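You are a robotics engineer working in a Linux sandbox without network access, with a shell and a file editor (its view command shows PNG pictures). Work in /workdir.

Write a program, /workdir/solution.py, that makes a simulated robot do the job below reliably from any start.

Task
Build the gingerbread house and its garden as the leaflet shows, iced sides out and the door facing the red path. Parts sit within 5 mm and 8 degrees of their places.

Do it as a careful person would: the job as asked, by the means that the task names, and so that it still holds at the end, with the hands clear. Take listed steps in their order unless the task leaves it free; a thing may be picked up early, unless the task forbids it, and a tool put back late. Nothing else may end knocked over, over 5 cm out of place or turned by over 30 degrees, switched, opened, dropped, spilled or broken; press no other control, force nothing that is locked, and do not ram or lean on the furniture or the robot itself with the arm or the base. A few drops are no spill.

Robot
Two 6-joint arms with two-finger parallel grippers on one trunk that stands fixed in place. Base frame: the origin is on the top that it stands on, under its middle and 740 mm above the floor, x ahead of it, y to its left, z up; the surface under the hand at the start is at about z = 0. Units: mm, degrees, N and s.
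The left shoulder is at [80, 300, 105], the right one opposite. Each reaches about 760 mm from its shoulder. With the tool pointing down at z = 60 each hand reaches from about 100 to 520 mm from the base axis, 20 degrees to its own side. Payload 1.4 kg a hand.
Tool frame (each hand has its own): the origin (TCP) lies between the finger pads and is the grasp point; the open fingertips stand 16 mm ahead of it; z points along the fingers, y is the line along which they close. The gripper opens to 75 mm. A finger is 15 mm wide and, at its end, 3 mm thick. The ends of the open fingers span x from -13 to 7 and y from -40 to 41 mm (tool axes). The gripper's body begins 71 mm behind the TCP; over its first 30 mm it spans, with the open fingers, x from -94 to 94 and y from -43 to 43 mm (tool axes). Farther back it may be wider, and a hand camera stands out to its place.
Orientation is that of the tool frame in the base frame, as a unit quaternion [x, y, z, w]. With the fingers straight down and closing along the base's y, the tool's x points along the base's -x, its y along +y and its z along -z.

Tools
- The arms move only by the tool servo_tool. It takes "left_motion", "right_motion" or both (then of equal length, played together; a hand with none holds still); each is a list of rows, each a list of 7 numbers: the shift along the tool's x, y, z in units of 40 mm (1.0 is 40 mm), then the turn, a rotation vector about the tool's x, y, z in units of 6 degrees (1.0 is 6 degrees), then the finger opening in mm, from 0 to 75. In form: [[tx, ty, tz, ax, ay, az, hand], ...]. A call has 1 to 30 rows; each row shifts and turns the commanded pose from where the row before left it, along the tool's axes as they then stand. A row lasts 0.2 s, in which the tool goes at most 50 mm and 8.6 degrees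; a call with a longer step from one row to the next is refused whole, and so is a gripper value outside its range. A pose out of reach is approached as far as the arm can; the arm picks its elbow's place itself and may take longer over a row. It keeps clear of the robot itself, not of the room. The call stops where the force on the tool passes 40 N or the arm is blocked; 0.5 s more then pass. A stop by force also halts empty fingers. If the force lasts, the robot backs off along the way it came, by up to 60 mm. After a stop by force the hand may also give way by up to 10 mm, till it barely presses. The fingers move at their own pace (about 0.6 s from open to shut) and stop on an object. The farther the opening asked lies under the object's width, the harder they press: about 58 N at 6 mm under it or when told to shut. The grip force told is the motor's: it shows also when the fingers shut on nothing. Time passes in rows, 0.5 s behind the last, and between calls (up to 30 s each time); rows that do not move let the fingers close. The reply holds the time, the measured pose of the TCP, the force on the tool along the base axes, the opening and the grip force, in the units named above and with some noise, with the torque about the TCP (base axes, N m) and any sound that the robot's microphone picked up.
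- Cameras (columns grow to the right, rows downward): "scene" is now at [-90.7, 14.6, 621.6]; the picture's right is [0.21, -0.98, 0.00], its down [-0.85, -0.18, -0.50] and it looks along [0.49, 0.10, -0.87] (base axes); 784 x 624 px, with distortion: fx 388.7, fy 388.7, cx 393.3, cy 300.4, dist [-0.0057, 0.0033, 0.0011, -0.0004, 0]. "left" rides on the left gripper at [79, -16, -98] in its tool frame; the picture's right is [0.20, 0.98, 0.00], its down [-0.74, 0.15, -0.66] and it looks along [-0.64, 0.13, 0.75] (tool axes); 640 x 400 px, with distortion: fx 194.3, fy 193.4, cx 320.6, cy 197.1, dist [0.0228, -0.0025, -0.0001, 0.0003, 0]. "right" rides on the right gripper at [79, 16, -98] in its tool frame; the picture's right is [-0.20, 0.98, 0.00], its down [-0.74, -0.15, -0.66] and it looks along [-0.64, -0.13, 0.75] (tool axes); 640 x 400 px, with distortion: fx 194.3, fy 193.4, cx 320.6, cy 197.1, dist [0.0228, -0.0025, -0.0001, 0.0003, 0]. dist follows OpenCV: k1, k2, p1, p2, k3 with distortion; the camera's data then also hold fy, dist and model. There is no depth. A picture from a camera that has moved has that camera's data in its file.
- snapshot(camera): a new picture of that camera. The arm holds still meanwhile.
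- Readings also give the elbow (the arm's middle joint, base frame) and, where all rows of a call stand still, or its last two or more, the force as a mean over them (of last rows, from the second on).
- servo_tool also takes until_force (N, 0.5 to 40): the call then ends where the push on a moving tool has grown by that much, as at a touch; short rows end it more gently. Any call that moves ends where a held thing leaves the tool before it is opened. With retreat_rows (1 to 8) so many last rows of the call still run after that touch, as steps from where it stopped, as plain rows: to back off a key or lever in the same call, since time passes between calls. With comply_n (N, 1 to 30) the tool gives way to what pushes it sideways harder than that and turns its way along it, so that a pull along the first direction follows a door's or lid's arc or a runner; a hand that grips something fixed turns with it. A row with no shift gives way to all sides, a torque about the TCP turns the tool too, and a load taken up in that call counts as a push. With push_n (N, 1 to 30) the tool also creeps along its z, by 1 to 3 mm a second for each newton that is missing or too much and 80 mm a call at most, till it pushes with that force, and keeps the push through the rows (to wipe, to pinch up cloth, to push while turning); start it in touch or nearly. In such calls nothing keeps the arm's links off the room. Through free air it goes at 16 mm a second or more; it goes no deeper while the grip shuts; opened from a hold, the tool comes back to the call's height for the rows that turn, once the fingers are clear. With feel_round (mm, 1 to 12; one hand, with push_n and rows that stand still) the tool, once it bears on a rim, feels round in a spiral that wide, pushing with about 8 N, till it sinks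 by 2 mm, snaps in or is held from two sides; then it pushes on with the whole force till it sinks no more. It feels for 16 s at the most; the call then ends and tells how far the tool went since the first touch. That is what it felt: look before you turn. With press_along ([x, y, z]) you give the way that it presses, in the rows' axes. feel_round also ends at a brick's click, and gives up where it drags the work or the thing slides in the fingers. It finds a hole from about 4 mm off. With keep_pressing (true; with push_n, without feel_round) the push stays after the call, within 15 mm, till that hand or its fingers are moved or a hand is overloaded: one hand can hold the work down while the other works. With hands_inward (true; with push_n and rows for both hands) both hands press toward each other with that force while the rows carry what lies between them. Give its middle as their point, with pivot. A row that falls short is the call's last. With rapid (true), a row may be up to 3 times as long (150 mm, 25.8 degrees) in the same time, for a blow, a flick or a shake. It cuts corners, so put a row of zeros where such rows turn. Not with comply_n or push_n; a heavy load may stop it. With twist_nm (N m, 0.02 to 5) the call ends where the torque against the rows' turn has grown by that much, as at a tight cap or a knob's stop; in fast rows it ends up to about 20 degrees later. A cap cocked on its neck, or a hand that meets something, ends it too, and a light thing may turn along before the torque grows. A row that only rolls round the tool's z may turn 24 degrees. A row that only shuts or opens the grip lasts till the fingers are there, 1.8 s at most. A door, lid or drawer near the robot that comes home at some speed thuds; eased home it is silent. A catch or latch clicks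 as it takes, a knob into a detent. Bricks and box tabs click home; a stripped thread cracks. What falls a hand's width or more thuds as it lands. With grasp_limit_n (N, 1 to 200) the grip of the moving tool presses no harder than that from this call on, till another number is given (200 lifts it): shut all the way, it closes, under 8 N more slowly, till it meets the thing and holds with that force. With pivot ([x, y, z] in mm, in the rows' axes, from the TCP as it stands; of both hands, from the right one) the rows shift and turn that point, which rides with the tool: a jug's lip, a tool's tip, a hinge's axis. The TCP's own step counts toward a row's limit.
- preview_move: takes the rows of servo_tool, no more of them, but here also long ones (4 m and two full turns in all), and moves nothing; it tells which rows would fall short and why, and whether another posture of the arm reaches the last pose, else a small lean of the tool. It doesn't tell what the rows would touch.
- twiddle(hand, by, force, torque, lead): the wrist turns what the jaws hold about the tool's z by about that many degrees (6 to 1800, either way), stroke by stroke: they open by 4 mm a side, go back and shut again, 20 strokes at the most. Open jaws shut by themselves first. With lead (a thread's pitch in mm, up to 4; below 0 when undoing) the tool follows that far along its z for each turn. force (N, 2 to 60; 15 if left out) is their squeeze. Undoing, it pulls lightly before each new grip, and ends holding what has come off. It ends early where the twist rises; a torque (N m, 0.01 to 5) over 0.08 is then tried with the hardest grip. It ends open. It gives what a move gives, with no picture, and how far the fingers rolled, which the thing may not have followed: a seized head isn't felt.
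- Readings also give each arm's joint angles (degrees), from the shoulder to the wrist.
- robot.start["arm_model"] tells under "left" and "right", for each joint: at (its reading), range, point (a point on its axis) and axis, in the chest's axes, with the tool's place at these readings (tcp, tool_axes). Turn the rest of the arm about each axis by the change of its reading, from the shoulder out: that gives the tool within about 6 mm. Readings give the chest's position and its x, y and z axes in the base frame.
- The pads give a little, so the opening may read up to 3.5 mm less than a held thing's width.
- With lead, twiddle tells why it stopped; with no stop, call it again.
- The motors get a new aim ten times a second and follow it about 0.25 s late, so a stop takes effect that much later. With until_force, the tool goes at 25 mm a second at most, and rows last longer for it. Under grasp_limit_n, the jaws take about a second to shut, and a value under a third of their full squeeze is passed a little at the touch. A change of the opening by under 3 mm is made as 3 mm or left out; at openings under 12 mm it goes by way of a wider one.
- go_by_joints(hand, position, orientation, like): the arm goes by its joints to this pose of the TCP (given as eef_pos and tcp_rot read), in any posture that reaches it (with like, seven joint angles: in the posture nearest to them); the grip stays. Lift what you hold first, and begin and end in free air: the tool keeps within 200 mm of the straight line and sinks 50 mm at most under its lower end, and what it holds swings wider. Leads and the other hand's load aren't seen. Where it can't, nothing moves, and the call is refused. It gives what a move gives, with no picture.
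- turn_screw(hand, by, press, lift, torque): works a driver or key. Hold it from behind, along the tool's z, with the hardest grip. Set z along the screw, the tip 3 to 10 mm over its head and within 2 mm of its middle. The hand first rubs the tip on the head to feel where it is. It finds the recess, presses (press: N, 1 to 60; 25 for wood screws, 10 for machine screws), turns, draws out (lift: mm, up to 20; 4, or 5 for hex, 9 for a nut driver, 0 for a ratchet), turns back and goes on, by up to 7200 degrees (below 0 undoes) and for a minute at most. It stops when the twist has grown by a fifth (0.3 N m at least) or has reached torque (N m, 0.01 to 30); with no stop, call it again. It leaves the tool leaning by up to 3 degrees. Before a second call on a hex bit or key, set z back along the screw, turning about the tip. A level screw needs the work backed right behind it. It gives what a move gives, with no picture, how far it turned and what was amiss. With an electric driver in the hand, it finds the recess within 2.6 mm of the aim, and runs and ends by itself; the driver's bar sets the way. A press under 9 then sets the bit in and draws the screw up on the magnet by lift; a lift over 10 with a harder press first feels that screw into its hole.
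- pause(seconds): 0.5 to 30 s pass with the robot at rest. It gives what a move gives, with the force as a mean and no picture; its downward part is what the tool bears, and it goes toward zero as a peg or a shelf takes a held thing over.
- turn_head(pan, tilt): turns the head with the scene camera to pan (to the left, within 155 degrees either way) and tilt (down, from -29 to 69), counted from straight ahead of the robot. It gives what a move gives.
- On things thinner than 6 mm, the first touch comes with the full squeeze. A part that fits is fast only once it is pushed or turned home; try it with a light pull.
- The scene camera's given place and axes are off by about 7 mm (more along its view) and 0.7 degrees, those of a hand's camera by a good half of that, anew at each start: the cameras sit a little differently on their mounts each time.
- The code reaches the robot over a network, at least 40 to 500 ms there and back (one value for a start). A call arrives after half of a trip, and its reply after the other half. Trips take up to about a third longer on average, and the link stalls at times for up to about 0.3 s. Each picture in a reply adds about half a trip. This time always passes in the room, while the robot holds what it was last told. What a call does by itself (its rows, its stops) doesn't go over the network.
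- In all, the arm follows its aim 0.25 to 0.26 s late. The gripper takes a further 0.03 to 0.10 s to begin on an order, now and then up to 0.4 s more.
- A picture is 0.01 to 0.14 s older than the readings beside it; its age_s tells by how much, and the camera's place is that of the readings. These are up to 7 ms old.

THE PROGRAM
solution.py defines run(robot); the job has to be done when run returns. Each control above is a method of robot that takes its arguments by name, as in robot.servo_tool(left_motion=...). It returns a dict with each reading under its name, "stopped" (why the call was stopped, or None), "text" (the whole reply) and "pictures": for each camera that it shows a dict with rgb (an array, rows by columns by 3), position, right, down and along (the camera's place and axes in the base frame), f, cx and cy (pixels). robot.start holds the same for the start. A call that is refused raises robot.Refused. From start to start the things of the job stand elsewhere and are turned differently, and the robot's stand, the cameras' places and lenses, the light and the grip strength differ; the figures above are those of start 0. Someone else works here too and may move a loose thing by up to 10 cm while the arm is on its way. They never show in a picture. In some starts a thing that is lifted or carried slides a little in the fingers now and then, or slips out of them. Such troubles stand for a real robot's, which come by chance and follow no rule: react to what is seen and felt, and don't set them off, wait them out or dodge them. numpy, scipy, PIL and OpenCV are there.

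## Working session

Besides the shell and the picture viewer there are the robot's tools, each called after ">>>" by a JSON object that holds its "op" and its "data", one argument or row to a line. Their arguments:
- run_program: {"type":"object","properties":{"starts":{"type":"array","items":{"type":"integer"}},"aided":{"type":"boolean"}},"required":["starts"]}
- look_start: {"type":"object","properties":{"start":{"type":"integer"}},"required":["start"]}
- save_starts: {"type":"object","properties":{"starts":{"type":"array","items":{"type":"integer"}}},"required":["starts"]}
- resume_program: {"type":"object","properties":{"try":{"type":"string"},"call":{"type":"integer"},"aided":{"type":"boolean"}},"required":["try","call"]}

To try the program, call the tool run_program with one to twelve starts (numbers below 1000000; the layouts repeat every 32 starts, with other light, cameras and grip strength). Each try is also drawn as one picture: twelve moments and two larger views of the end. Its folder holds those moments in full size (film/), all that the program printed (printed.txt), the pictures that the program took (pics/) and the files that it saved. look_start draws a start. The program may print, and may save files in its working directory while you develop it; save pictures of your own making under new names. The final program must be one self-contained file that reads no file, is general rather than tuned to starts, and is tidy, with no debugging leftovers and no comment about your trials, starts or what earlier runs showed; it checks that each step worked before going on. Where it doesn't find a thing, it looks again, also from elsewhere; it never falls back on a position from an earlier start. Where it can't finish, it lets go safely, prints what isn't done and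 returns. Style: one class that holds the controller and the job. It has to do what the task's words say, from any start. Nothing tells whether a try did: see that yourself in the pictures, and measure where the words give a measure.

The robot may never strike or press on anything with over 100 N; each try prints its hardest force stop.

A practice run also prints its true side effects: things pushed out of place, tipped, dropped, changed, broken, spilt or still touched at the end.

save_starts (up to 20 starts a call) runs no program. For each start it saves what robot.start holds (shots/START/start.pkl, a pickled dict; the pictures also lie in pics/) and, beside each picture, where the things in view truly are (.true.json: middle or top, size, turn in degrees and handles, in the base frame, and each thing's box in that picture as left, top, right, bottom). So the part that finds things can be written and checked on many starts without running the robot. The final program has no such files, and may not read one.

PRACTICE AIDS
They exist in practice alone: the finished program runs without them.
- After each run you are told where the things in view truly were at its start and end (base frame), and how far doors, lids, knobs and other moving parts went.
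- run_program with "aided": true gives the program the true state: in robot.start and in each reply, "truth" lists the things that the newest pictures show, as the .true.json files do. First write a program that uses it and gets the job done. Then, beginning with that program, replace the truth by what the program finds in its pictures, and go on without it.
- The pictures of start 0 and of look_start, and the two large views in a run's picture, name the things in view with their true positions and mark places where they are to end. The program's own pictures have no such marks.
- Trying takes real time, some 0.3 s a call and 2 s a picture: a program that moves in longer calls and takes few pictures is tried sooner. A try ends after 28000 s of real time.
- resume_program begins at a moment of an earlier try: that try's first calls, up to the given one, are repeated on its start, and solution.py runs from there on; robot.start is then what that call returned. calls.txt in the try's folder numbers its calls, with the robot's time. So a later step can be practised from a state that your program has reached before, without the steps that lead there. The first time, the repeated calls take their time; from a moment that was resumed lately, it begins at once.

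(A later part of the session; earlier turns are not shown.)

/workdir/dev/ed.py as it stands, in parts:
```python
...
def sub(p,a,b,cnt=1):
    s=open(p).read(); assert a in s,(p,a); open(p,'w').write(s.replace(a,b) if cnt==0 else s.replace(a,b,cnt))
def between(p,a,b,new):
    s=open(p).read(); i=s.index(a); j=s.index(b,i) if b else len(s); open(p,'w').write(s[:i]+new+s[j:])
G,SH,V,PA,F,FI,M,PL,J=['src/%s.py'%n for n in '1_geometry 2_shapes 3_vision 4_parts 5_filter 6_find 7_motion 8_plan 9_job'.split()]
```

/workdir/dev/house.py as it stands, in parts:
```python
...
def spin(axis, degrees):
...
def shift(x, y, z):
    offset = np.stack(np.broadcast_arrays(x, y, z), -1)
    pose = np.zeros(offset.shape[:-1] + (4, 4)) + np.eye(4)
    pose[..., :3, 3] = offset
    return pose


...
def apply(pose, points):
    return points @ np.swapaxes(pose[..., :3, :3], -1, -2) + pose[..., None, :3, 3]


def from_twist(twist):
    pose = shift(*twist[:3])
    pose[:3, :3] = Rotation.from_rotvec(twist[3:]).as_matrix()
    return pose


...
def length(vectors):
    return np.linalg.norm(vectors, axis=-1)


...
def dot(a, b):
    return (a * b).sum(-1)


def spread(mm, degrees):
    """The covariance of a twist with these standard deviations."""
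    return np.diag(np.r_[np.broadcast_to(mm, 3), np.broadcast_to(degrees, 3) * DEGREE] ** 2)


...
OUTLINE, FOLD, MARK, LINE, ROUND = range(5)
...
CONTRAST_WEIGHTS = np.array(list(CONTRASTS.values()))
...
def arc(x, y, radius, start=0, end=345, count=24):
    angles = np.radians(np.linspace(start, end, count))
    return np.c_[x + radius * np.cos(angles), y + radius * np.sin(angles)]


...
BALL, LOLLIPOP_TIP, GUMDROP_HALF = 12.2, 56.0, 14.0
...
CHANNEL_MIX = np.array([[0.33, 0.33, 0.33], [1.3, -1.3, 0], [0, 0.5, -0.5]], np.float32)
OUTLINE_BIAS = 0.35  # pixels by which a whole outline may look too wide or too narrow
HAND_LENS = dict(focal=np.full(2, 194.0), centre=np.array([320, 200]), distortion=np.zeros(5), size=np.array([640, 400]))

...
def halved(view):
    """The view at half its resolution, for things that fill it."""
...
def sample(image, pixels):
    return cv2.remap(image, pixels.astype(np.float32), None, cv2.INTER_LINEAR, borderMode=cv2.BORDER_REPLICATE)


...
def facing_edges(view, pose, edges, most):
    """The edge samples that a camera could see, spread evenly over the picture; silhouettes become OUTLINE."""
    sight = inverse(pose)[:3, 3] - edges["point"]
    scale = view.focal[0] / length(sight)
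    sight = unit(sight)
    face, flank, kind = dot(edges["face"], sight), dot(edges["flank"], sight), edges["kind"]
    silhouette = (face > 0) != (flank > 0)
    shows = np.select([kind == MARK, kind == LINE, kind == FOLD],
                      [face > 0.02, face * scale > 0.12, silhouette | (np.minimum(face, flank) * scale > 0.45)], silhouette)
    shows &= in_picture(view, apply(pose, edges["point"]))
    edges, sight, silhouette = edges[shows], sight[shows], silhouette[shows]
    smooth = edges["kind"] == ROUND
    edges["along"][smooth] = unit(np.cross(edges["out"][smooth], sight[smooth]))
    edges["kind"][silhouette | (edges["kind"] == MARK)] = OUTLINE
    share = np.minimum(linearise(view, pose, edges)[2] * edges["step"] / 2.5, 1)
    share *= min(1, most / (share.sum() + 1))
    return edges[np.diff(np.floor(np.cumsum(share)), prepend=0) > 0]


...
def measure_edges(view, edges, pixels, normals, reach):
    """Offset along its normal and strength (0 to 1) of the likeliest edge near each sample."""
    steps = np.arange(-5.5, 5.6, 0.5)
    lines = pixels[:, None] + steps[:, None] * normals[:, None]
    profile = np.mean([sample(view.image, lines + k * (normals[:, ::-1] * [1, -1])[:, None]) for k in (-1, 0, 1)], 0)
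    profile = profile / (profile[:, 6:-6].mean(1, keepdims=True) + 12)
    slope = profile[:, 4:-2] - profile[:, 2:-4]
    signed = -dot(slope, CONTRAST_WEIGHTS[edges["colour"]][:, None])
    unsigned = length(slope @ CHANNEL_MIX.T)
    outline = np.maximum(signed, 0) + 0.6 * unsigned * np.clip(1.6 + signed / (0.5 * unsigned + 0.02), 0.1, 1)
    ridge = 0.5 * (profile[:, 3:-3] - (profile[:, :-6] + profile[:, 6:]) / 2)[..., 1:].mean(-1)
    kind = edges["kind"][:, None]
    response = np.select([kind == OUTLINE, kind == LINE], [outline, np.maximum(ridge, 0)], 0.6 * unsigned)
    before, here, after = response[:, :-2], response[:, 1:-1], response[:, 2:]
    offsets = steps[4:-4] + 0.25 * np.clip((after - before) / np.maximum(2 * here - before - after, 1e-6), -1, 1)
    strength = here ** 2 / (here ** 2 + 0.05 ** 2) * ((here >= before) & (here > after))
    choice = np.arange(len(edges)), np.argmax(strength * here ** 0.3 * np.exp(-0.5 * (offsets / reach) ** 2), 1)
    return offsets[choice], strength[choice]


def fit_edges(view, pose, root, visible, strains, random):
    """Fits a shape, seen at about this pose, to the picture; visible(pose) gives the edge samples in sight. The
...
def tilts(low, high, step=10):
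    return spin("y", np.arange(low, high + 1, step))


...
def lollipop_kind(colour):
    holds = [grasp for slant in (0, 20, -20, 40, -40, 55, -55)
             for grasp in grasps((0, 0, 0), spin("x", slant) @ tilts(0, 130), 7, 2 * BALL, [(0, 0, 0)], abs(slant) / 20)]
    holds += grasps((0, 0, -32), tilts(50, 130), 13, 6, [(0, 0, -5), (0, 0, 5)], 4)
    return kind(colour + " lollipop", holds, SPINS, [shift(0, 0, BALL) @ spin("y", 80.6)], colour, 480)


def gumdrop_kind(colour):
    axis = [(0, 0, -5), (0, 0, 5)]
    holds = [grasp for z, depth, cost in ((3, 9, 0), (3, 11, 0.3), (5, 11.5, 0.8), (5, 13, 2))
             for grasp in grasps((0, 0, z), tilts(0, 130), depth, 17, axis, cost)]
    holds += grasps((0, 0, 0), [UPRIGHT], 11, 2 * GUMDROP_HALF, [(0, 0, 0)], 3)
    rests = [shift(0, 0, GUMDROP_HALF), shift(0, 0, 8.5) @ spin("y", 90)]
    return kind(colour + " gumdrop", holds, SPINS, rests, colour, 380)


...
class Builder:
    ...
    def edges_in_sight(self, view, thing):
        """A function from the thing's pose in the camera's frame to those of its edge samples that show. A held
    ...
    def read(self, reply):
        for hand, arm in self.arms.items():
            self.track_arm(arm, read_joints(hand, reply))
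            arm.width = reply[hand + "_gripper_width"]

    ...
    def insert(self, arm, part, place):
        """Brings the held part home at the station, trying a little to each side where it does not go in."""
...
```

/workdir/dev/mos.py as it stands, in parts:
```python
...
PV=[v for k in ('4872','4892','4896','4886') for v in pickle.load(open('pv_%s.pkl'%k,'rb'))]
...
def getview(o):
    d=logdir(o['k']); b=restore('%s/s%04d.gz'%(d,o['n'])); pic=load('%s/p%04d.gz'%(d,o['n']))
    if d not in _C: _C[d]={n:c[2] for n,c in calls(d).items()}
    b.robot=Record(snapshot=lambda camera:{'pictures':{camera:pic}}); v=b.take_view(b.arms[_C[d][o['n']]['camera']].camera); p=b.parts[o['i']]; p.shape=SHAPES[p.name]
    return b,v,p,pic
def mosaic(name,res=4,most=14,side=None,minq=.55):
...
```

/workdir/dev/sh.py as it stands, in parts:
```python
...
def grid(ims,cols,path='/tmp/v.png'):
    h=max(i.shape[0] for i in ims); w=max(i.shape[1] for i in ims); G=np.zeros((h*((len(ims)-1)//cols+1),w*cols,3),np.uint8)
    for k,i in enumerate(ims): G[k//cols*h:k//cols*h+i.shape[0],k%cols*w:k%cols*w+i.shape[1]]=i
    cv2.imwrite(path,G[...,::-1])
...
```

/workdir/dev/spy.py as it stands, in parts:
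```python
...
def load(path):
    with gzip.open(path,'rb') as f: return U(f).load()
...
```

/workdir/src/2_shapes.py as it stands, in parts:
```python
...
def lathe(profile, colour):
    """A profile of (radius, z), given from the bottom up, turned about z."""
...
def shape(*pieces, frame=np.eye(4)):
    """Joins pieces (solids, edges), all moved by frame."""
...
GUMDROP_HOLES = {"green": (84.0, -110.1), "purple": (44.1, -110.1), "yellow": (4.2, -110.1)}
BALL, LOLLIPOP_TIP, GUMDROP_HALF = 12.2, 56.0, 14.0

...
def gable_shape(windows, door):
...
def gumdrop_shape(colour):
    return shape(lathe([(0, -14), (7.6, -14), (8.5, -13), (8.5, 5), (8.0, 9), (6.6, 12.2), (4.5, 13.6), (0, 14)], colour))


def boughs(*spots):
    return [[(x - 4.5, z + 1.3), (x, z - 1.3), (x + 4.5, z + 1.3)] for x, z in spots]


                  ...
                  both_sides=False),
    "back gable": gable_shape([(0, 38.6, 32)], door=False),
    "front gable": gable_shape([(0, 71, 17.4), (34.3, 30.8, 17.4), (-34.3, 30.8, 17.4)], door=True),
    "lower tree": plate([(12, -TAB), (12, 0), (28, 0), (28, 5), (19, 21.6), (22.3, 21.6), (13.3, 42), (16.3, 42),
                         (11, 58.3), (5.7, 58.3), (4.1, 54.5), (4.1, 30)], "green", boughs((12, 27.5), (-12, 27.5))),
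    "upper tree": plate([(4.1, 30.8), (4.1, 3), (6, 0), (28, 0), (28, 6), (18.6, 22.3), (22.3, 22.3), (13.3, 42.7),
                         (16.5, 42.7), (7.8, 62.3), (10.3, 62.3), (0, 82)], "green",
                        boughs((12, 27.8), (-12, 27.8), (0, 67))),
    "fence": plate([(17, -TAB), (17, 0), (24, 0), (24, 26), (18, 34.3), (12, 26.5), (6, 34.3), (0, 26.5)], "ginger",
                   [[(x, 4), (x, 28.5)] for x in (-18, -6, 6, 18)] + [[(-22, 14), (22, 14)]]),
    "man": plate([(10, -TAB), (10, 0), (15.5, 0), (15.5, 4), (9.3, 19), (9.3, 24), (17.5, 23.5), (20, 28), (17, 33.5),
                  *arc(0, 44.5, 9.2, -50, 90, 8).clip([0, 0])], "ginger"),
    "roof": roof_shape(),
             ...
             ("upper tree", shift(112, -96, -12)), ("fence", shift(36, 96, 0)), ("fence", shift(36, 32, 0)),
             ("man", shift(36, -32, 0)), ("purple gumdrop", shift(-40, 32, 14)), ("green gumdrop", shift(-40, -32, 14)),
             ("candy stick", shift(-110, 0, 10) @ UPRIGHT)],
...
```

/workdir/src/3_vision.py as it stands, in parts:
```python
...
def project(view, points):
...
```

```bash
cd /workdir/dev; cat spy.py ed.py mk.py rd.py lg.sh ev.sh sh.py mos.py par.sh t7.py
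```

```text
"""Dev wrapper: logs calls, pictures and filter states."""
import os, sys, time, pickle, io, json, traceback, gzip
sys.path.insert(0,'/workdir/dev')
import house
from house import *
np.set_printoptions(precision=1,suppress=True,linewidth=200)
SHARED={}
for n,s in SHAPES.items(): SHARED['S'+n]=s
for n,k in KINDS.items(): SHARED['K'+n]=k
IDS={id(v):k for k,v in SHARED.items()}
class P(pickle.Pickler):
    def persistent_id(s,o): return IDS.get(id(o))
class U(pickle.Unpickler):
    def persistent_load(s,k): return SHARED[k]
def dump(o,path):
    with gzip.open(path,'wb',compresslevel=1) as f: P(f).dump(o)
def load(path):
    with gzip.open(path,'rb') as f: return U(f).load()
def state(b): return {k:v for k,v in vars(b).items() if k not in('robot','dir','log')}
def restore(path,cls=Builder):
    b=cls.__new__(cls); vars(b).update(load(path))
    for a in b.arms.values():
        if not hasattr(a,'span'): a.span=a.held and {'roof':22,'lollipop':25,'gumdrop':18}.get(a.held.name.split()[-1],6)
    return b
class Spy:
    def __init__(s,robot,d): s.r=robot; s.n=0; s.d=d; s.start=robot.start; s.Refused=robot.Refused; s.t=robot.start.get('t',0); s.truth=None; s.f=open(d+'/calls.pkl','wb'); s.last=None
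    def __getattr__(s,name):
        f=getattr(s.r,name)
        def call(**k):
            r=f(**k); s.n+=1; s.t=r.get('t',s.t); s.truth=r.get('truth') or s.truth
            if name!='snapshot': s.last=r
            pickle.dump((s.n,name,k,{a:v for a,v in r.items() if a not in('pictures',)}),s.f); s.f.flush()
            if name=='snapshot': dump(r['pictures'][k['camera']],'%s/p%04d.gz'%(s.d,s.n))
            if 'sound' in r.get('text','') or 'thud' in r.get('text','') or 'crack' in r.get('text',''): print(s.n,'TEXT',[l for l in r['text'].split('\n') if 'sound' in l or 'thud' in l or 'crack' in l])
            return r
        return call
def tw(T):
    t=to_twist(T); return np.r_[t[:3],t[3:]/DEGREE]
class Dev(Builder):
    def say(s,*a):
        line=' '.join(map(str,('%d t%.0f'%(s.robot.n,s.robot.t),)+a)); s.log.write(line+'\n'); s.log.flush()
    def note(s,*a):
        s.log.write(' '.join(map(str,('   %d'%s.robot.n,)+a))+'\n'); s.log.flush()
    def take_view(s,camera):
        dump(state(s),'%s/s%04d.gz'%(s.dir,s.robot.n+1)); return super().take_view(camera)
    def observe(s,view,thing):
        a=s.where(thing); c=s.where(view.camera); s._q=[]; r=super().observe(view,thing)
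        d=tw(inverse(inverse(c)@a)@inverse(s.where(view.camera))@s.where(thing))
        s.note('see',view.camera.name,thing.name,r,s._q,'d',d,'sd',np.sqrt(np.diag(s.doubt(thing,view.camera)))/np.r_[1,1,1,[DEGREE]*3]); return r
    def fit(s,view,thing,slack=0.0):
        r=super().fit(view,thing,slack)
        if r and hasattr(s,'_q') and len(s._q)<3: s._q.append('n%d q%.2f e%.0f b%s'%(len(r.edges),r.quality,r.evidence,','.join('%.0f'%x for x in r.faults)))
        return r
    def play(s,arm,path,**k):
        try: return super().play(arm,path,**k)
        finally:
            r=s.robot.last; e=tool_pose(arm.side,arm.joints)[:3,3]-tool_pose(arm.side,arm.command)[:3,3]
            s.note('play',sys._getframe(1).f_code.co_name,sys._getframe(2).f_code.co_name,arm.name,len(path),'at',s.where(arm)[:3,3],'lag',e,'F',np.array(r[arm.name+'_force']),'w',arm.width,r['stopped'] or '')
    def plan(s,part,seat,*a,**k):
        t=time.time(); r=super().plan(part,seat,*a,**k); s.say('plan',part.name,r[0].name,'cost %.1f'%r[3],'%.1fs'%(time.time()-t)); return r
    def move_part(s,part,*a,**k):
        dump(state(s),'%s/m%04d.gz'%(s.dir,s.robot.n)); s.say('MOVE',part.name,s.middle(part))
        return super().move_part(part,*a,**k)
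    def report(s,e): s.say('TROUBLE',e)
    def has_gone(s,v,p):
        r=super().has_gone(v,p)
        if r: s.say('gone',p.name,s.middle(p))
        return r
    def scan(s,v,t,*a,**k):
        r=super().scan(v,t,*a,**k)
        if r: s.note('found',t.name,v.camera.name,s.middle(t))
        return r
    def height_over(s,part,place):
        h=super().height_over(part,place)
        if sys._getframe(1).f_code.co_name=='miss': return h
        s.note('height %.1f of %.1f'%(h,place.depth),tw(inverse(s.at_station(place))@s.where(part))); return h
    def release(s,arm,part,place):
        s.note('release',part.name,getattr(place,'name','table'),'err',tw(inverse(s.at_station(place))@s.where(part))); super().release(arm,part,place)
        s.say('PUT',part.name,'>',getattr(place,'name','table'),tw(inverse(s.at_station(place))@s.where(part)))
def go(robot,resume=None,cls=Dev,job=None):
    d='/workdir/logs/%s_%d'%(time.strftime('%d%H%M%S'),os.getpid()); os.makedirs(d); print('LOG',d); t0=time.time()
    spy=Spy(robot,d)
    if resume: b=restore(resume,cls); b.robot=spy; spy.n=int(resume[-7:-3])
    else: b=cls(spy)
    b.dir=d; b.log=open(d+'/log.txt','w')
    try: (job or (lambda b: b.build()))(b)
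    except Exception: print(traceback.format_exc()[-300:]); b.log.write(traceback.format_exc())
    print('EMPTY',[x.name for x in b.seats if not x.part],'real %.0f'%(time.time()-t0))
    dump(state(b),d+'/end.gz'); b.say('END real %.0f cpu %.0f'%(time.time()-t0,time.process_time()))
import os; os.chdir('/workdir')
def sub(p,a,b,cnt=1):
    s=open(p).read(); assert a in s,(p,a); open(p,'w').write(s.replace(a,b) if cnt==0 else s.replace(a,b,cnt))
def between(p,a,b,new):
    s=open(p).read(); i=s.index(a); j=s.index(b,i) if b else len(s); open(p,'w').write(s[:i]+new+s[j:])
G,SH,V,PA,F,FI,M,PL,J=['src/%s.py'%n for n in '1_geometry 2_shapes 3_vision 4_parts 5_filter 6_find 7_motion 8_plan 9_job'.split()]
import glob
def build(skip=()):
    s=''.join(open(f).read() for f in sorted(glob.glob('/workdir/src/[0-9]*.py')) if not any(k in f for k in skip))
    open('/workdir/dev/house.py','w').write(s)
if __name__=='__main__': build()
from spy import *
def calls(d):
    f=open(d+'/calls.pkl','rb'); C={}
    while True:
        try: c=pickle.load(f); C[c[0]]=c
        except EOFError: return C
#!/bin/bash
# lg.sh logdir from to : compact log
d=$(ls -d /workdir/logs/*$1* | tail -1)
awk -v a=$2 -v b=$3 '$1+0>=a && $1+0<=b' $d/log.txt | grep -v " jaws True" | sed -E 's/ +/ /g; s/ sd \[.*//; s/ play//; s/\[ /[/g; s/ \]/]/g' | tr -d "'" | cut -c1-140
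#!/bin/bash
# ev.sh logid [from to]: events
d=$(ls -d /workdir/logs/*$1* | tail -1)
grep -E "^[0-9]" $d/log.txt | awk -v a=${2:-0} -v b=${3:-99999} '$1+0>=a && $1+0<=b' | grep -vE " MOVE | plan " | sed -E 's/ t[0-9]+//; s/ +/ /g; s/\[ /[/g; s/ \]/]/g; s/TROUBLE (the )?/!/; s/PUT .* > /+/' | ( [ -z "$V" ] && sed -E 's/^([0-9]+ \+.*) \[.*/\1/' || cat ) | awk '{n=$1; $1=""; if($0==p){c++} else {if(c)printf "x%d",c+1; printf "; %s%s",n,$0; c=0}; p=$0} END{if(c)printf "x%d",c+1; print ""}'
# sh.py logid calls... : pictures with the model overlaid (after-fit state if available)
from rd import *
import glob
from lib import sheet
def logdir(k): return sorted(glob.glob('/workdir/logs/*%s*'%k))[-1]
def viewat(d,n,after=False):
    b=restore('%s/s%04d.gz'%(d,n)); pic=load('%s/p%04d.gz'%(d,n))
    class R:
        def snapshot(s,camera): return {'pictures':{camera:pic}}
    b.robot=R(); name=calls(d)[n][2]['camera']; v=b.take_view(b.scene if name=='scene' else b.arms[name].camera)
    return b,v,pic
def overlay(b,v,pic,things,s=2,crop=None,pts=True):
    im=cv2.resize(np.asarray(pic['rgb'],np.uint8),None,fx=s,fy=s,interpolation=cv2.INTER_CUBIC)
    for t in things if pts else ():
        pose=inverse(b.where(v.camera))@b.where(t); e=b.edges_in_sight(v,t)(pose)
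        for p in project(v,apply(pose,e['point'])):
            x,y=np.round((p+.5)*s-.5).astype(int); im[max(y-1,0):y+1,max(x-1,0):x+1]=(0,255,0) if t is not b.board else (0,160,255)
    if crop: x0,y0,x1,y1=crop; im=im[int(y0*s):int(y1*s),int(x0*s):int(x1*s)]
    return im if v.camera is b.scene else im[::-1,::-1]
def grid(ims,cols,path='/tmp/v.png'):
    h=max(i.shape[0] for i in ims); w=max(i.shape[1] for i in ims); G=np.zeros((h*((len(ims)-1)//cols+1),w*cols,3),np.uint8)
    for k,i in enumerate(ims): G[k//cols*h:k//cols*h+i.shape[0],k%cols*w:k%cols*w+i.shape[1]]=i
    cv2.imwrite(path,G[...,::-1])
if __name__=='__main__':
    d=logdir(sys.argv[1]); ims=[]; opt={a.split('=')[0]:eval(a.split('=')[1]) for a in sys.argv[2:] if '=' in a}
    for n in [int(a) for a in sys.argv[2:] if '=' not in a]:
        b,v,pic=viewat(d,n)
        if opt.get('fit',1):
            for t in [b.board]+[a.held for a in b.arms.values() if a.held]: b.observe(v,t)
        im=np.ascontiguousarray(overlay(b,v,pic,b.known(),opt.get('s',2),opt.get('crop',(200,80,440,260)),opt.get('pts',1))); cv2.putText(im,str(n),(4,16),0,.55,(255,255,0),2); ims.append(im)
    grid(ims,opt.get('cols',2))
from sh import *
PV=[v for k in ('4872','4892','4896','4886') for v in pickle.load(open('pv_%s.pkl'%k,'rb'))]
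_C={}
def getview(o):
    d=logdir(o['k']); b=restore('%s/s%04d.gz'%(d,o['n'])); pic=load('%s/p%04d.gz'%(d,o['n']))
    if d not in _C: _C[d]={n:c[2] for n,c in calls(d).items()}
    b.robot=Record(snapshot=lambda camera:{'pictures':{camera:pic}}); v=b.take_view(b.arms[_C[d][o['n']]['camera']].camera); p=b.parts[o['i']]; p.shape=SHAPES[p.name]
    return b,v,p,pic
def mosaic(name,res=4,most=14,side=None,minq=.55):
    S=SHAPES[name]; roof=name=='roof'; ax=[1,0] if roof else [0,2]; nx=2 if roof else 1
    u,w=np.meshgrid(np.arange(S.low[ax[0]]-4,S.high[ax[0]]+4,1/res),np.arange(S.high[ax[1]]+4,S.low[ax[1]]-4,-1/res)); acc=0; ws=1e-9
    L=[o for o in PV if o['name']==name and o['q']>minq]
    def merit(o): e=inverse(o['P'])[:3,3]-(S.low+S.high)/2; return abs(e[nx])/length(e)**2*(side is None or e[nx]*side>0)
    L=sorted(L,key=lambda o:-merit(o))[:most]
    for o in L:
        b,v,p,pic=getview(o); P=o['P']
        for _ in range(1):
            r=fit_edges(v,P,np.linalg.cholesky(spread(1.5,1.5)),b.edges_in_sight(v,p),np.zeros((1,3,3)),b.random); P=P@from_twist(r.twist); o['q']=r.quality
        e=inverse(P)[:3,3]; X=np.zeros(u.shape+(3,)); X[...,ax[0]]=u; X[...,ax[1]]=w; X[...,nx]=0 if roof else 3*np.sign(e[1])
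        Y=apply(P,X.reshape(-1,3)); px=project(v,Y); hid=b.obstruction(v,p)(apply(b.where(v.camera),Y[:]).reshape(u.shape+(3,))[::4,::4].reshape(-1,3)).reshape(u[::4,::4].shape)
        hid=cv2.resize(cv2.dilate(hid.astype(np.uint8),np.ones((3,3))),u.shape[::-1],interpolation=0)>0
        wt=(in_picture(v,Y)*(np.abs(e[nx])/length(X.reshape(-1,3)-e)**2*100)**4).reshape(u.shape)*~hid
        im=cv2.remap(np.asarray(pic['rgb'],np.float32),px.reshape(u.shape+(2,)).astype(np.float32),None,cv2.INTER_CUBIC)
        acc=acc+im*wt[...,None]; ws=ws+wt[...,None]
    im=np.clip((np.clip(acc/ws,0,255)/255)**.7*290,0,255).astype(np.uint8)
    E=S.edges; E=E[np.abs(E['point'][:,nx]-(0 if roof else -3))<.5]
    for p in E['point']: cv2.circle(im,(int(round((p[ax[0]]-u[0,0])*res)),int(round((w[0,0]-p[ax[1]])*res))),1,(0,255,255),-1)
    for t in range(-200,200,10):
        x=int(round((t-u[0,0])*res)); y=int(round((w[0,0]-t)*res)); cv2.line(im,(x,0),(x,10 if t else 20),(255,255,0)); cv2.line(im,(0,y),(10 if t else 20,y),(255,255,0))
    print(name,len(L),np.round([o['q'] for o in L],2).tolist()); return im
if __name__=='__main__': grid([mosaic('roof',7,16)],1)
#!/bin/bash
# par.sh script "args1" "args2"
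export OMP_NUM_THREADS=1 OPENBLAS_NUM_THREADS=1
cd /workdir/dev; (python $1 $2 > a.txt 2>&1 &  sleep 1; python $1 $3 > b.txt 2>&1; wait); cat a.txt b.txt
import mk; mk.build()
from viz import *
import json,sys,traceback
L=pickle.load(open('layouts.pkl','rb'))
class Fake:
    def __init__(s,st): s.start=st; s.rows=0; s.calls=0
class Sim(Builder):
    def play(s,arm,path,**k):
        P=tool_pose(arm.side,np.vstack([arm.command,path])); S=inverse(P[:-1])@P[1:]
        assert length(S[:,:3,3]).max()<50 and Rotation.from_matrix(S[:,:3,:3]).magnitude().max()<8.6*DEGREE,(length(S[:,:3,3]).max(),Rotation.from_matrix(S[:,:3,:3]).magnitude().max()/DEGREE)
        arm.parked=False; arm.command=arm.joints=path[-1]; s.robot.rows+=len(path); s.robot.calls+=1
        arm.width=arm.opening or s.gw
    def route(s,arm,goal):
        s.dbg=(arm.command.round(),goal.round(),s.arm_clearance(arm,np.array([arm.command,goal])),arm.held and arm.held.name); r=super().route(arm,goal); s.dbg=''; return r
    def look(s,*a): return True
    def inspect(s,p): pass
    def review(s): pass
    def watch(s,*a): return [True]
    def report(s,e): s.line+='\n  !%s %s\n'%(e,getattr(s,'dbg','')); s.dbg=''; s.nerr+=1
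    def plan(s,part,seat,direct=True):
        t=time.time(); r=super().plan(part,seat,direct); s.gw=r[1].width; s.info=(r[0].name[0],r[3],time.time()-t); return r
    def take(s,arm,part,g):
        s.t0=np.degrees(np.arccos(-s.where(arm)[2,2]*.99999)); super().take(arm,part,g)
    def release(s,arm,part,place):
        s.line+='%s:%s%.0f(%.0f>%.0f)%s '%(part.name.replace(' ','')[:7],*s.info[:2],s.t0,np.degrees(np.arccos(-s.where(arm)[2,2]*.99999)),'' if any(place is x for x in s.seats) else '~'+getattr(place,'name','T')[:7]); s.pt+=s.info[2]
        super().release(arm,part,place)
def make(s):
    st=pickle.load(open(f'../shots/{s}/start.pkl','rb')); b=Sim(Fake(st)); T=L[s]; b.line=''; b.pt=0; b.nerr=0
    def flat(W,z): return shift(W[0,3],W[1,3],z)@spin('z',to_twist(W)[5]/DEGREE)
    for t,(n,W,f) in zip(b.tops,T): b.reset(t,None,flat(W,18 if n=='board' else 16),ON_TABLE); t.found=True
    for p in b.parts: p.found=p.parent is not None
    b.surroundings=[(SHAPES[form],b.where(b.trays['tray'])@pose) for form,pose in SURROUNDINGS.items()]
    for (n,W,f),p in zip(T[-5:],b.parts[-5:]):
        if not f: W=b.resting_places(p,1,p.kind.rests)[0].pose
        H=apply(W,p.shape.hull); W=shift(0,0,-(H[:,2]-b.ground(H)).min())@W
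        b.reset(p,None,W,ON_TABLE); p.found=True
    for a in b.arms.values(): b.glide(a,shift(-15,0,45)@b.where(a)@spin('y',-15))
    return b
if __name__=='__main__':
  for s in map(int,sys.argv[1:]):
    b=make(s); t0=time.time()
    for seat in b.seats:
        try: b.fill(seat)
        except Trouble as e:
            b.line+='\n  !!%s: %s %s\n'%(seat.name,e,getattr(b,'dbg',''))
            p=[p for p in b.parts if p.name==seat.form and not b.is_placed(p)][0]
            for a in b.arms.values(): p=a.held or p; a.held=None; a.command=a.joints=PARK*[a.side,1,1,1,1,1]
            b.reset(p,b.board,seat.pose,IN_SLOT); seat.part=p; p.station=seat
    print(s,b.line,'\n  rows',b.robot.rows,'calls',b.robot.calls,'time %.0f plan %.0f'%(time.time()-t0,b.pt),flush=True)
```

View /workdir/start0/pics/000_scene.png

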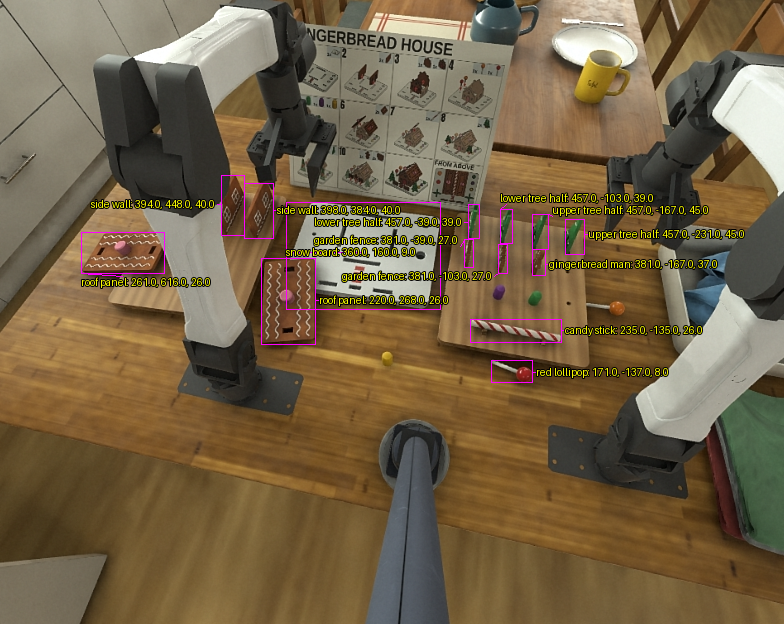

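```bash
cd /workdir/dev; cat > /tmp/a.py <<'E'
import sys; sys.path.insert(0,'/workdir/dev')
from mos import *
grid([mosaic('back gable',4,8,side=-1,minq=.45),mosaic('front gable',4,8,side=-1,minq=.45)],2)
E
python /tmp/a.py; ls ../runs/017_start7; for k in 4872 4896 4892 4886; do ./ev.sh $k; done
```

```text
back gable 8 [0.72, 0.62, 0.76, 0.58, 0.5, 0.51, 0.49, 0.58]
front gable 8 [0.63, 0.68, 0.65, 0.84, 0.74, 0.64, 0.5, 0.58]
calls.txt
film
film.png
pics
printed.txt
solution.py
; 60 !left arm stopped: a pose was out of reach; 74 +table; 99 +back gable; 125 +left wall; 144 +right wall; 165 +front gable; 186 +back gable; 211 +front gable; 219 !no way to take the orange lollipop to its placex9; 250 !no way to take the red lollipop to its placex6; 267 !right arm stopped: a pose was out of reach; 270 !no way to take the red lollipop to its placex2; 298 +table; 360 +green gumdrop; 394 +purple gumdrop; 423 +yellow gumdrop; 478 +left roof panel; 483 !right arm stopped: a pose was out of reach; 489 !right arm stopped: stopped in row 10 (right hand): the arm was blocked; the commanded pose is now the measured one; 533 !roof does not sit in its place; 584 !cannot find the roofx5; 817 +left lower tree half; 852 +right lower tree half; 859 !left arm cannot reach that far; 880 +right upper tree half; 902 +left upper tree half; 925 +right upper tree half; 949 +table; 975 +left fence; 982 !fence has to be approached anewx3; 1016 +right fence; 1045 !man does not sit in its place; 1053 !man is not where it was seenx7; 1097 END real 2979 cpu 250
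; 101 +front gable; 126 +left wall; 145 +right wall; 184 +front gable; 207 +back gable; 235 +front gable; 243 !no way to take the orange lollipop to its placex9; 274 !no way to take the red lollipop to its placex9; 322 +green gumdrop; 341 +purple gumdrop; 372 +yellow gumdrop; 406 !roof does not sit in its place; 432 !roof is not where it was seenx2; 485 !cannot find the roofx2; 646 !roof does not sit in its place; 696 !cannot find the roof; 732 !roof is not where it was seen; 783 !cannot find the roofx8; 1150 !board is not where it was; 1162 +table; 1176 !board is not where it was; 1192 +table; 1206 !board is not where it was; 1222 +table; 1236 !board is not where it was; 1253 +table; 1266 !board is not where it was; 1280 +table; 1294 !board is not where it was; 1308 +table; 1322 !board is not where it was; 1336 +table; 1350 !board is not where it was; 1362 +table; 1376 !board is not where it was; 1393 +table; 1407 !board is not where it was; 1421 +table; 1435 !board is not where it was; 1452 +table; 1466 !board is not where it was; 1478 +table; 1491 !board is not where it was; 1505 +table; 1518 !board is not where it was; 1534 +table; 1558 +right lower tree half; 1571 !board is not where it was; 1582 +table; 1595 !board is not where it was; 1626 +table; 1655 +right upper tree half; 1669 !board is not where it was; 1681 +table; 1695 !board is not where it was; 1707 +table; 1721 !board is not where it was; 1735 +table; 1749 !board is not where it was; 1765 +table; 1778 !board is not where it was; 1794 +table; 1808 !board is not where it was; 1809 gone red lollipop [481.6 -640.4 6.4]; 1824 +table; 1838 !board is not where it was; 1839 gone orange lollipop [630.5 -542. 8.5]; 1852 +table; 1866 !board is not where it was; 1880 +table; 1894 !board is not where it was; 1908 +table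; 1922 !board is not where it was; 1934 +table; 1948 !board is not where it was; 1960 +table; 1973 !board is not where it was; 1989 +table; 2003 !board is not where it was; 2020 +table; 2034 !board is not where it was; 2046 +table; 2060 !board is not where it wasx2; 2079 +table; 2093 !board is not where it wasx2; 2099 gone red lollipop [477.7 -632. 13.6]; 2109 !left arm stopped: a pose was out of reach; 2110 !no clear way for the right armx2; 2112 !cannot put the fence down; 2112 END real 6261 cpu 650
; 51 !roof is not where it was seenx4; 161 +front gable; 186 +left wall; 209 +right wall; 210 gone roof [237.6 -96.8 21.1]; 235 +front gable; 276 +back gable; 341 +front gable; 350 !right arm stopped: a pose was out of reachx3; 378 +orange lollipop; 385 !no way to take the red lollipop to its placex9; 432 +green gumdrop; 456 +purple gumdrop; 483 +table; 494 !left arm stopped: a pose was out of reach; 514 +table; 547 +yellow gumdrop; 577 +left roof panel; 647 !roof does not sit in its place; 650 !roof is not where it was seenx2; 709 !cannot find the roof; 744 !roof is not where it was seen; 765 +left lower tree half; 784 +right lower tree half; 805 +left upper tree half; 825 +right upper tree half; 850 +left fence; 859 !fence has to be approached anewx4; 928 !left arm stopped: a pose was out of reach; 930 !right arm stopped: a pose was out of reachx3; 935 !no clear way for the right arm; 936 !cannot put the fence down; 936 END real 2758 cpu 261
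; 71 +table; 125 +back gable; 150 +left wall; 173 +right wall; 198 +back gable; 224 +front gable; 252 +table; 282 +orange lollipop; 306 +table; 307 gone roof [134.5 107.8 11.2]; 313 !no way to take the red lollipop to its placex9; 374 +green gumdrop; 400 +purple gumdrop; 436 +yellow gumdrop; 534 !roof does not go in; 549 +table; 672 !roof does not go in; 673 !cannot put the roof down; 673 END real 2030 cpu 183
```

View /tmp/v.png

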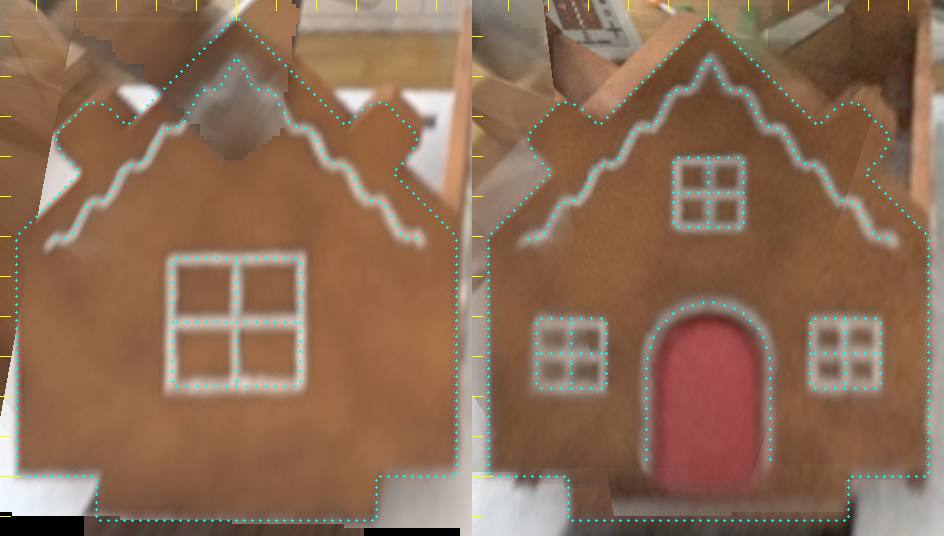

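```bash
cd /workdir/dev; cat > /tmp/e.py <<'E'
import sys; sys.path.insert(0,'/workdir/dev')
from ed import *
sub(SH,'''(11, 58.3), (5.7, 58.3), (4.1, 54.5), (4.1, 30)], "green", boughs((12, 27.5), (-12, 27.5))),''','''(11, 58.3), (5.7, 58.3), (4.1, 54.5), (4.1, 30)], "green",
                        boughs((12, 26.8), (-12, 26.8)) + pair([(22, 8.7), (12.3, 6.7), (6.5, 9.7)])),''')
sub(SH,"boughs((12, 27.8), (-12, 27.8), (0, 67))","boughs((12, 27), (-12, 27), (0, 66))")
sub(SH,'''def boughs(*spots):''','''def pair(line):
    return [line, np.multiply(line, (-1, 1))]


def boughs(*spots):''')
sub(SH,'''(15.5, 0), (15.5, 4), (9.3, 19), (9.3, 24), (17.5, 23.5), (20, 28), (17, 33.5),
                  *arc(0, 44.5, 9.2, -50, 90, 8).clip([0, 0])], "ginger"),''','''(15.5, 0), (16, 5), (9.3, 19), (9.3, 24), (17.5, 23.5), (20, 28), (17, 33.5),
                  *arc(0, 44.5, 9.2, -50, 90, 8).clip([0, 0])], "ginger",
                 pair([(15.3, 24.5), (15.3, 31.5)]) + pair([(0, 39.6), (2.5, 39.6), (4.6, 42)])),''')
sub(SH,"BALL, LOLLIPOP_TIP, GUMDROP_HALF = 12.2, 56.0, 14.0","BALL, LOLLIPOP_TIP, GUMDROP_HALF = 12.5, 55.5, 14.5")
sub(SH,"lathe([(0, -14), (7.6, -14), (8.5, -13), (8.5, 5), (8.0, 9), (6.6, 12.2), (4.5, 13.6), (0, 14)], colour)","lathe([(0, -14.5), (8, -14.5), (9, -13.5), (9, 5.2), (8.5, 9.3), (7, 12.6), (4.7, 14.1), (0, 14.5)], colour)")
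sub(SH,"gable_shape([(0, 38.6, 32)], door=False)","gable_shape([(0, 38.6, 32.8)], door=False)")
sub(PA,"tilts(0, 130), depth, 17, axis, cost)","tilts(0, 130), depth, 18, axis, cost)")
sub(PA,"shift(0, 0, 8.5) @ spin","shift(0, 0, 9) @ spin")
sub(PA,'shift(0, 0, BALL) @ spin("y", 80.6)','shift(0, 0, BALL) @ spin("y", 80.2)')
sub(SH,'("purple gumdrop", shift(-40, 32, 14)), ("green gumdrop", shift(-40, -32, 14))','("purple gumdrop", shift(-40, 32, 14.5)), ("green gumdrop", shift(-40, -32, 14.5))')
E
python /tmp/e.py; python mk.py; python - <<'E'
import json,glob
T=json.load(open(glob.glob('/workdir/shots/0/pics/*scene*.true.json')[0]))
print(type(T)); 
for t in (T if isinstance(T,list) else T.get('things',T)): print(t)
E
cat > /tmp/a.py <<'E'
import sys; sys.path.insert(0,'/workdir/dev')
from mos import *
import collections
R=collections.defaultdict(list); rng=np.random.default_rng(1)
for name in ('back gable','front gable','wall','lower tree','upper tree','fence','man'):
    L=[o for o in PV if o['name']==name]; L=[L[k] for k in rng.permutation(len(L))[:24]]
    for o in L:
        b,v,p,pic=getview(o); P=o['P']; d=length(apply(P,(p.shape.low+p.shape.high)/2)[0]); q=[]
        for vv in (v,halved(v)):
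            r=fit_edges(vv,P,np.linalg.cholesky(spread(1.5,1.5)),b.edges_in_sight(vv,p),np.zeros((1,3,3)),b.random)
            k=r and r.edges['kind']
            q+=[r.quality,r.hits[k==LINE].mean() if (k==LINE).any() else np.nan] if r else [np.nan]*2
        R[name,int(np.searchsorted([110,140,180],d))].append(q)
for k in sorted(R): print(k,len(R[k]),np.round(np.nanmean(R[k],0),2).tolist())
E
python /tmp/a.py 2>&1 | grep -v Warn
```

```text
<class 'dict'>
{'name': 'snow board', 'centre': [360.0, 160.0, 9.0], 'size': [276.0, 212.0, 18.0], 'yaw': -88.0, 'tilt': 0, 'foot_top_z': [0.0, 18.0], 'box': [286, 202, 440, 309]}
{'name': 'front gable', 'centre': [387.0, 574.0, 68.0], 'size': [110.0, 10.0, 126.0], 'yaw': 3.0, 'tilt': 0, 'foot_top_z': [5.0, 131.0]}
{'name': 'side wall', 'centre': [394.0, 448.0, 40.0], 'size': [111.0, 7.0, 70.0], 'yaw': 3.0, 'tilt': 0, 'foot_top_z': [5.0, 75.0], 'box': [221, 175, 244, 235]}
{'name': 'roof panel', 'centre': [220.0, 268.0, 26.0], 'size': [94.0, 158.0, 25.0], 'yaw': -75.0, 'tilt': 9, 'foot_top_z': [0.0, 52.0], 'box': [261, 258, 315, 344]}
{'name': 'lower tree half', 'centre': [457.0, -39.0, 39.0], 'size': [56.0, 7.0, 70.0], 'yaw': 0.0, 'tilt': 0, 'foot_top_z': [5.0, 74.0], 'box': [468, 204, 479, 238]}
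{'name': 'upper tree half', 'centre': [457.0, -167.0, 45.0], 'size': [56.0, 7.0, 82.0], 'yaw': 0.0, 'tilt': 0, 'foot_top_z': [4.0, 86.0], 'box': [532, 214, 548, 249]}
{'name': 'garden fence', 'centre': [381.0, -39.0, 27.0], 'size': [48.0, 7.0, 46.0], 'yaw': 0.0, 'tilt': 0, 'foot_top_z': [5.0, 50.0], 'box': [464, 239, 473, 267]}
{'name': 'back gable', 'centre': [391.0, 512.0, 68.0], 'size': [110.0, 7.0, 126.0], 'yaw': 3.0, 'tilt': 0, 'foot_top_z': [5.0, 131.0]}
{'name': 'side wall', 'centre': [398.0, 384.0, 40.0], 'size': [111.0, 7.0, 70.0], 'yaw': 3.0, 'tilt': 0, 'foot_top_z': [5.0, 75.0], 'box': [244, 183, 273, 238]}
{'name': 'roof panel', 'centre': [261.0, 616.0, 26.0], 'size': [94.0, 158.0, 25.0], 'yaw': -175.0, 'tilt': 10, 'foot_top_z': [0.0, 52.0], 'box': [81, 232, 164, 273]}
{'name': 'lower tree half', 'centre': [457.0, -103.0, 39.0], 'size': [56.0, 7.0, 70.0], 'yaw': 0.0, 'tilt': 0, 'foot_top_z': [5.0, 74.0], 'box': [500, 209, 512, 243]}
{'name': 'upper tree half', 'centre': [457.0, -231.0, 45.0], 'size': [56.0, 7.0, 82.0], 'yaw': 0.0, 'tilt': 0, 'foot_top_z': [4.0, 86.0], 'box': [565, 219, 584, 254]}
{'name': 'garden fence', 'centre': [381.0, -103.0, 27.0], 'size': [48.0, 7.0, 46.0], 'yaw': 0.0, 'tilt': 0, 'foot_top_z': [5.0, 50.0], 'box': [498, 244, 507, 273]}
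{'name': 'gingerbread man', 'centre': [381.0, -167.0, 37.0], 'size': [40.0, 7.0, 65.0], 'yaw': 0.0, 'tilt': 0, 'foot_top_z': [5.0, 70.0], 'box': [532, 249, 545, 275]}
{'name': 'candy stick', 'centre': [235.0, -135.0, 26.0], 'size': [150.0, 12.0, 12.0], 'yaw': -90.0, 'tilt': 0, 'foot_top_z': [20.0, 32.0], 'box': [470, 319, 561, 342]}
{'name': 'red lollipop', 'centre': [171.0, -137.0, 8.0], 'size': [25.0, 25.0, 68.0], 'yaw': 142.0, 'tilt': 81, 'foot_top_z': [-13.0, 29.0], 'box': [491, 360, 532, 382]}
  for k in sorted(R): print(k,len(R[k]),np.round(np.nanmean(R[k],0),2).tolist())
('back gable', 2) 9 [0.67, 0.54, 0.81, 0.61]
('back gable', 3) 15 [0.67, 0.54, 0.81, 0.87]
('fence', 2) 23 [0.62, 0.48, 0.76, 0.75]
('fence', 3) 1 [0.77, 0.82, 0.82, 0.87]
('front gable', 2) 14 [0.59, 0.47, 0.74, 0.61]
('front gable', 3) 10 [0.71, 0.67, 0.8, 0.73]
('lower tree', 1) 2 [0.63, 0.41, 0.72, nan]
('lower tree', 2) 11 [0.71, 0.56, 0.79, 0.81]
('lower tree', 3) 11 [0.78, 0.75, 0.84, 0.78]
('man', 1) 1 [0.75, 0.14, 0.83, 0.81]
('man', 2) 4 [0.51, 0.29, 0.61, 0.43]
('man', 3) 5 [0.58, 0.44, 0.75, 0.77]
('upper tree', 1) 1 [0.72, 0.02, 0.82, nan]
('upper tree', 2) 13 [0.71, 0.2, 0.81, 0.63]
('upper tree', 3) 10 [0.69, 0.63, 0.81, 0.81]
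('wall', 1) 1 [0.54, 0.39, 0.7, 0.13]
('wall', 2) 14 [0.68, 0.34, 0.85, 0.32]
('wall', 3) 9 [0.8, 0.69, 0.89, 0.83]
```

```bash
cd /workdir/dev; cat > /tmp/e.py <<'E'
import sys; sys.path.insert(0,'/workdir/dev')
from ed import *
between(V,"    steps = np.arange(-5.5, 5.6, 0.5)","    kind = edges[\"kind\"][:, None]",'''    steps = np.arange(-7, 7.1, 0.5)
    lines = pixels[:, None] + steps[:, None] * normals[:, None]
    profile = np.mean([sample(view.image, lines + k * (normals[:, ::-1] * [1, -1])[:, None]) for k in (-1, 0, 1)], 0)
    profile = profile / (profile[:, 9:-9].mean(1, keepdims=True) + 12)
    beside = {k: profile[:, 6 + k:len(steps) - 6 + k] for k in range(-6, 7)}
    slope = beside[1] - beside[-1]
    signed = -dot(slope, CONTRAST_WEIGHTS[edges["colour"]][:, None])
    unsigned = length(slope @ CHANNEL_MIX.T)
    outline = np.maximum(signed, 0) + 0.6 * unsigned * np.clip(1.6 + signed / (0.5 * unsigned + 0.02), 0.1, 1)
    ridge = sum(beside[0] + beside[1] / 2 + beside[-1] / 2 - beside[k] - beside[-k] for k in (3, 6))[..., 1:].mean(-1) / 7
''')
sub(V,"offsets = steps[4:-4] +","offsets = steps[7:-7] +")
sub(V,"face * scale > 0.12","face * scale > LT")
sub(V,"OUTLINE_BIAS = 0.35","LT=.12\nOUTLINE_BIAS = 0.35")
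E
python /tmp/e.py; python mk.py; cat > /tmp/a.py <<'E'
import sys; sys.path.insert(0,'/workdir/dev')
from mos import *
import collections,warnings; warnings.simplefilter('ignore')
R=collections.defaultdict(list); rng=np.random.default_rng(1)
for name in ('back gable','front gable','wall','lower tree','upper tree','fence','man','roof'):
    L=[o for o in PV if o['name']==name]; L=[L[k] for k in rng.permutation(len(L))[:24]]
    for o in L:
        b,v,p,pic=getview(o); P=o['P']; d=length(apply(P,(p.shape.low+p.shape.high)/2)[0]); q=[]
        for house.LT in (.12,.3):
            r=fit_edges(v,P,np.linalg.cholesky(spread(1.5,1.5)),b.edges_in_sight(v,p),np.zeros((1,3,3)),b.random)
            k=r and r.edges['kind']
            q+=[r.quality,r.hits[k==LINE].mean() if (k==LINE).any() else np.nan,(k==LINE).mean()] if r else [np.nan]*3
        R[name,any(a.held is p for a in b.arms.values())].append(q)
for k in sorted(R): print(k,len(R[k]),np.round(np.nanmean(R[k],0),2).tolist(),np.round(np.nanmin(R[k],0)[[0,3]],2).tolist())
E
python /tmp/a.py 2>&1 | grep -v Warn
```

```text
('back gable', False) 17 [0.65, 0.41, 0.08, 0.68, 0.01, 0.0] [0.47, 0.47]
('back gable', True) 7 [0.72, 0.63, 0.26, 0.76, 0.86, 0.06] [0.65, 0.66]
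('fence', False) 23 [0.64, 0.55, 0.33, 0.68, 0.72, 0.22] [0.51, 0.56]
('fence', True) 1 [0.74, 0.86, 0.41, 0.74, 0.86, 0.41] [0.74, 0.74]
('front gable', False) 21 [0.65, 0.54, 0.29, 0.7, 0.7, 0.12] [0.46, 0.58]
('front gable', True) 3 [0.61, 0.51, 0.45, 0.7, 0.72, 0.16] [0.55, 0.67]
('lower tree', False) 23 [0.75, 0.7, 0.11, 0.75, 0.78, 0.07] [0.65, 0.66]
('lower tree', True) 1 [0.6, nan, 0.0, 0.61, nan, 0.0] [0.6, 0.61]
('man', False) 10 [0.58, 0.42, 0.08, 0.6, 0.53, 0.04] [0.3, 0.33]
('roof', False) 17 [0.72, 0.75, 0.38, 0.72, 0.81, 0.35] [0.39, 0.39]
('roof', True) 7 [0.68, 0.74, 0.33, 0.68, 0.75, 0.33] [0.51, 0.51]
('upper tree', False) 24 [0.71, 0.46, 0.06, 0.72, 0.68, 0.02] [0.65, 0.64]
('wall', False) 23 [0.73, 0.46, 0.21, 0.78, 0.76, 0.1] [0.55, 0.6]
('wall', True) 1 [0.61, 0.58, 0.38, 0.77, nan, 0.0] [0.61, 0.77]
```

```bash
cd /workdir/dev; sed -i 's/^LT=.12$//; s/face \* scale > LT/face * scale > 0.3/' ../src/3_vision.py; python - <<'E'
import re
p='/workdir/src/3_vision.py'; s=open(p).read(); s=s.replace("np.float32)\n\nOUTLINE_BIAS","np.float32)\nOUTLINE_BIAS"); open(p,'w').write(s)
E
python mk.py; cat >> mos.py <<'E'
def hitpic(b,v,p,pic,P,r,size=300):
    P=P@from_twist(r.twist); px=project(v,apply(P,r.edges['point'])); c=(px.min(0)+px.max(0))/2; h=np.ptp(px,axis=0).max()/2+12; s=size/(2*h)
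    M=np.array([[s,0,size/2-s*c[0]],[0,s,size/2-s*c[1]]]); im=cv2.warpAffine(np.asarray(pic['rgb'],np.uint8),M,(size,size),flags=cv2.INTER_CUBIC)
    im=np.clip((im/255)**.7*280,0,255).astype(np.uint8)
    for q,hh in zip(px,r.hits): cv2.circle(im,tuple(int(round(x)) for x in M@np.r_[q,1]),1,(0,255,0) if hh>.5 else (255,0,0),-1)
    im=np.ascontiguousarray(im[::-1,::-1]); cv2.putText(im,'%.2f'%r.quality,(4,16),0,.55,(255,255,0),2); return im
E
sed -i "/^if __name__=='__main__': grid/d" mos.py; cat > /tmp/a.py <<'E'
import sys; sys.path.insert(0,'/workdir/dev')
from mos import *
rng=np.random.default_rng(1); ims=[]
for name in ('back gable','man'):
    L=[o for o in PV if o['name']==name]; L=[L[k] for k in rng.permutation(len(L))[:24]]; A=[]
    for o in L:
        b,v,p,pic=getview(o); P=o['P']
        r=fit_edges(v,P,np.linalg.cholesky(spread(1.5,1.5)),b.edges_in_sight(v,p),np.zeros((1,3,3)),b.random)
        if r: A.append((r.quality,o['k'],o['n'],hitpic(b,v,p,pic,P,r)))
    A.sort(key=lambda a:a[0]); ims+=[a[3] for a in A[:4]]; print([a[:3] for a in A[:4]])
grid(ims,4)
E
python /tmp/a.py 2>&1 | grep -v Warn
```

```text
[(np.float64(0.47010016752647177), '4886', 650), (np.float64(0.4933880743671767), '4892', 619), (np.float64(0.5392864184713546), '4886', 654), (np.float64(0.6424747556811573), '4896', 190)]
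[(np.float64(0.30097154360089445), '4872', 1045), (np.float64(0.3886773077982889), '4872', 1043), (np.float64(0.5609418794538693), '4892', 40), (np.float64(0.5732789772279859), '4872', 38)]
```

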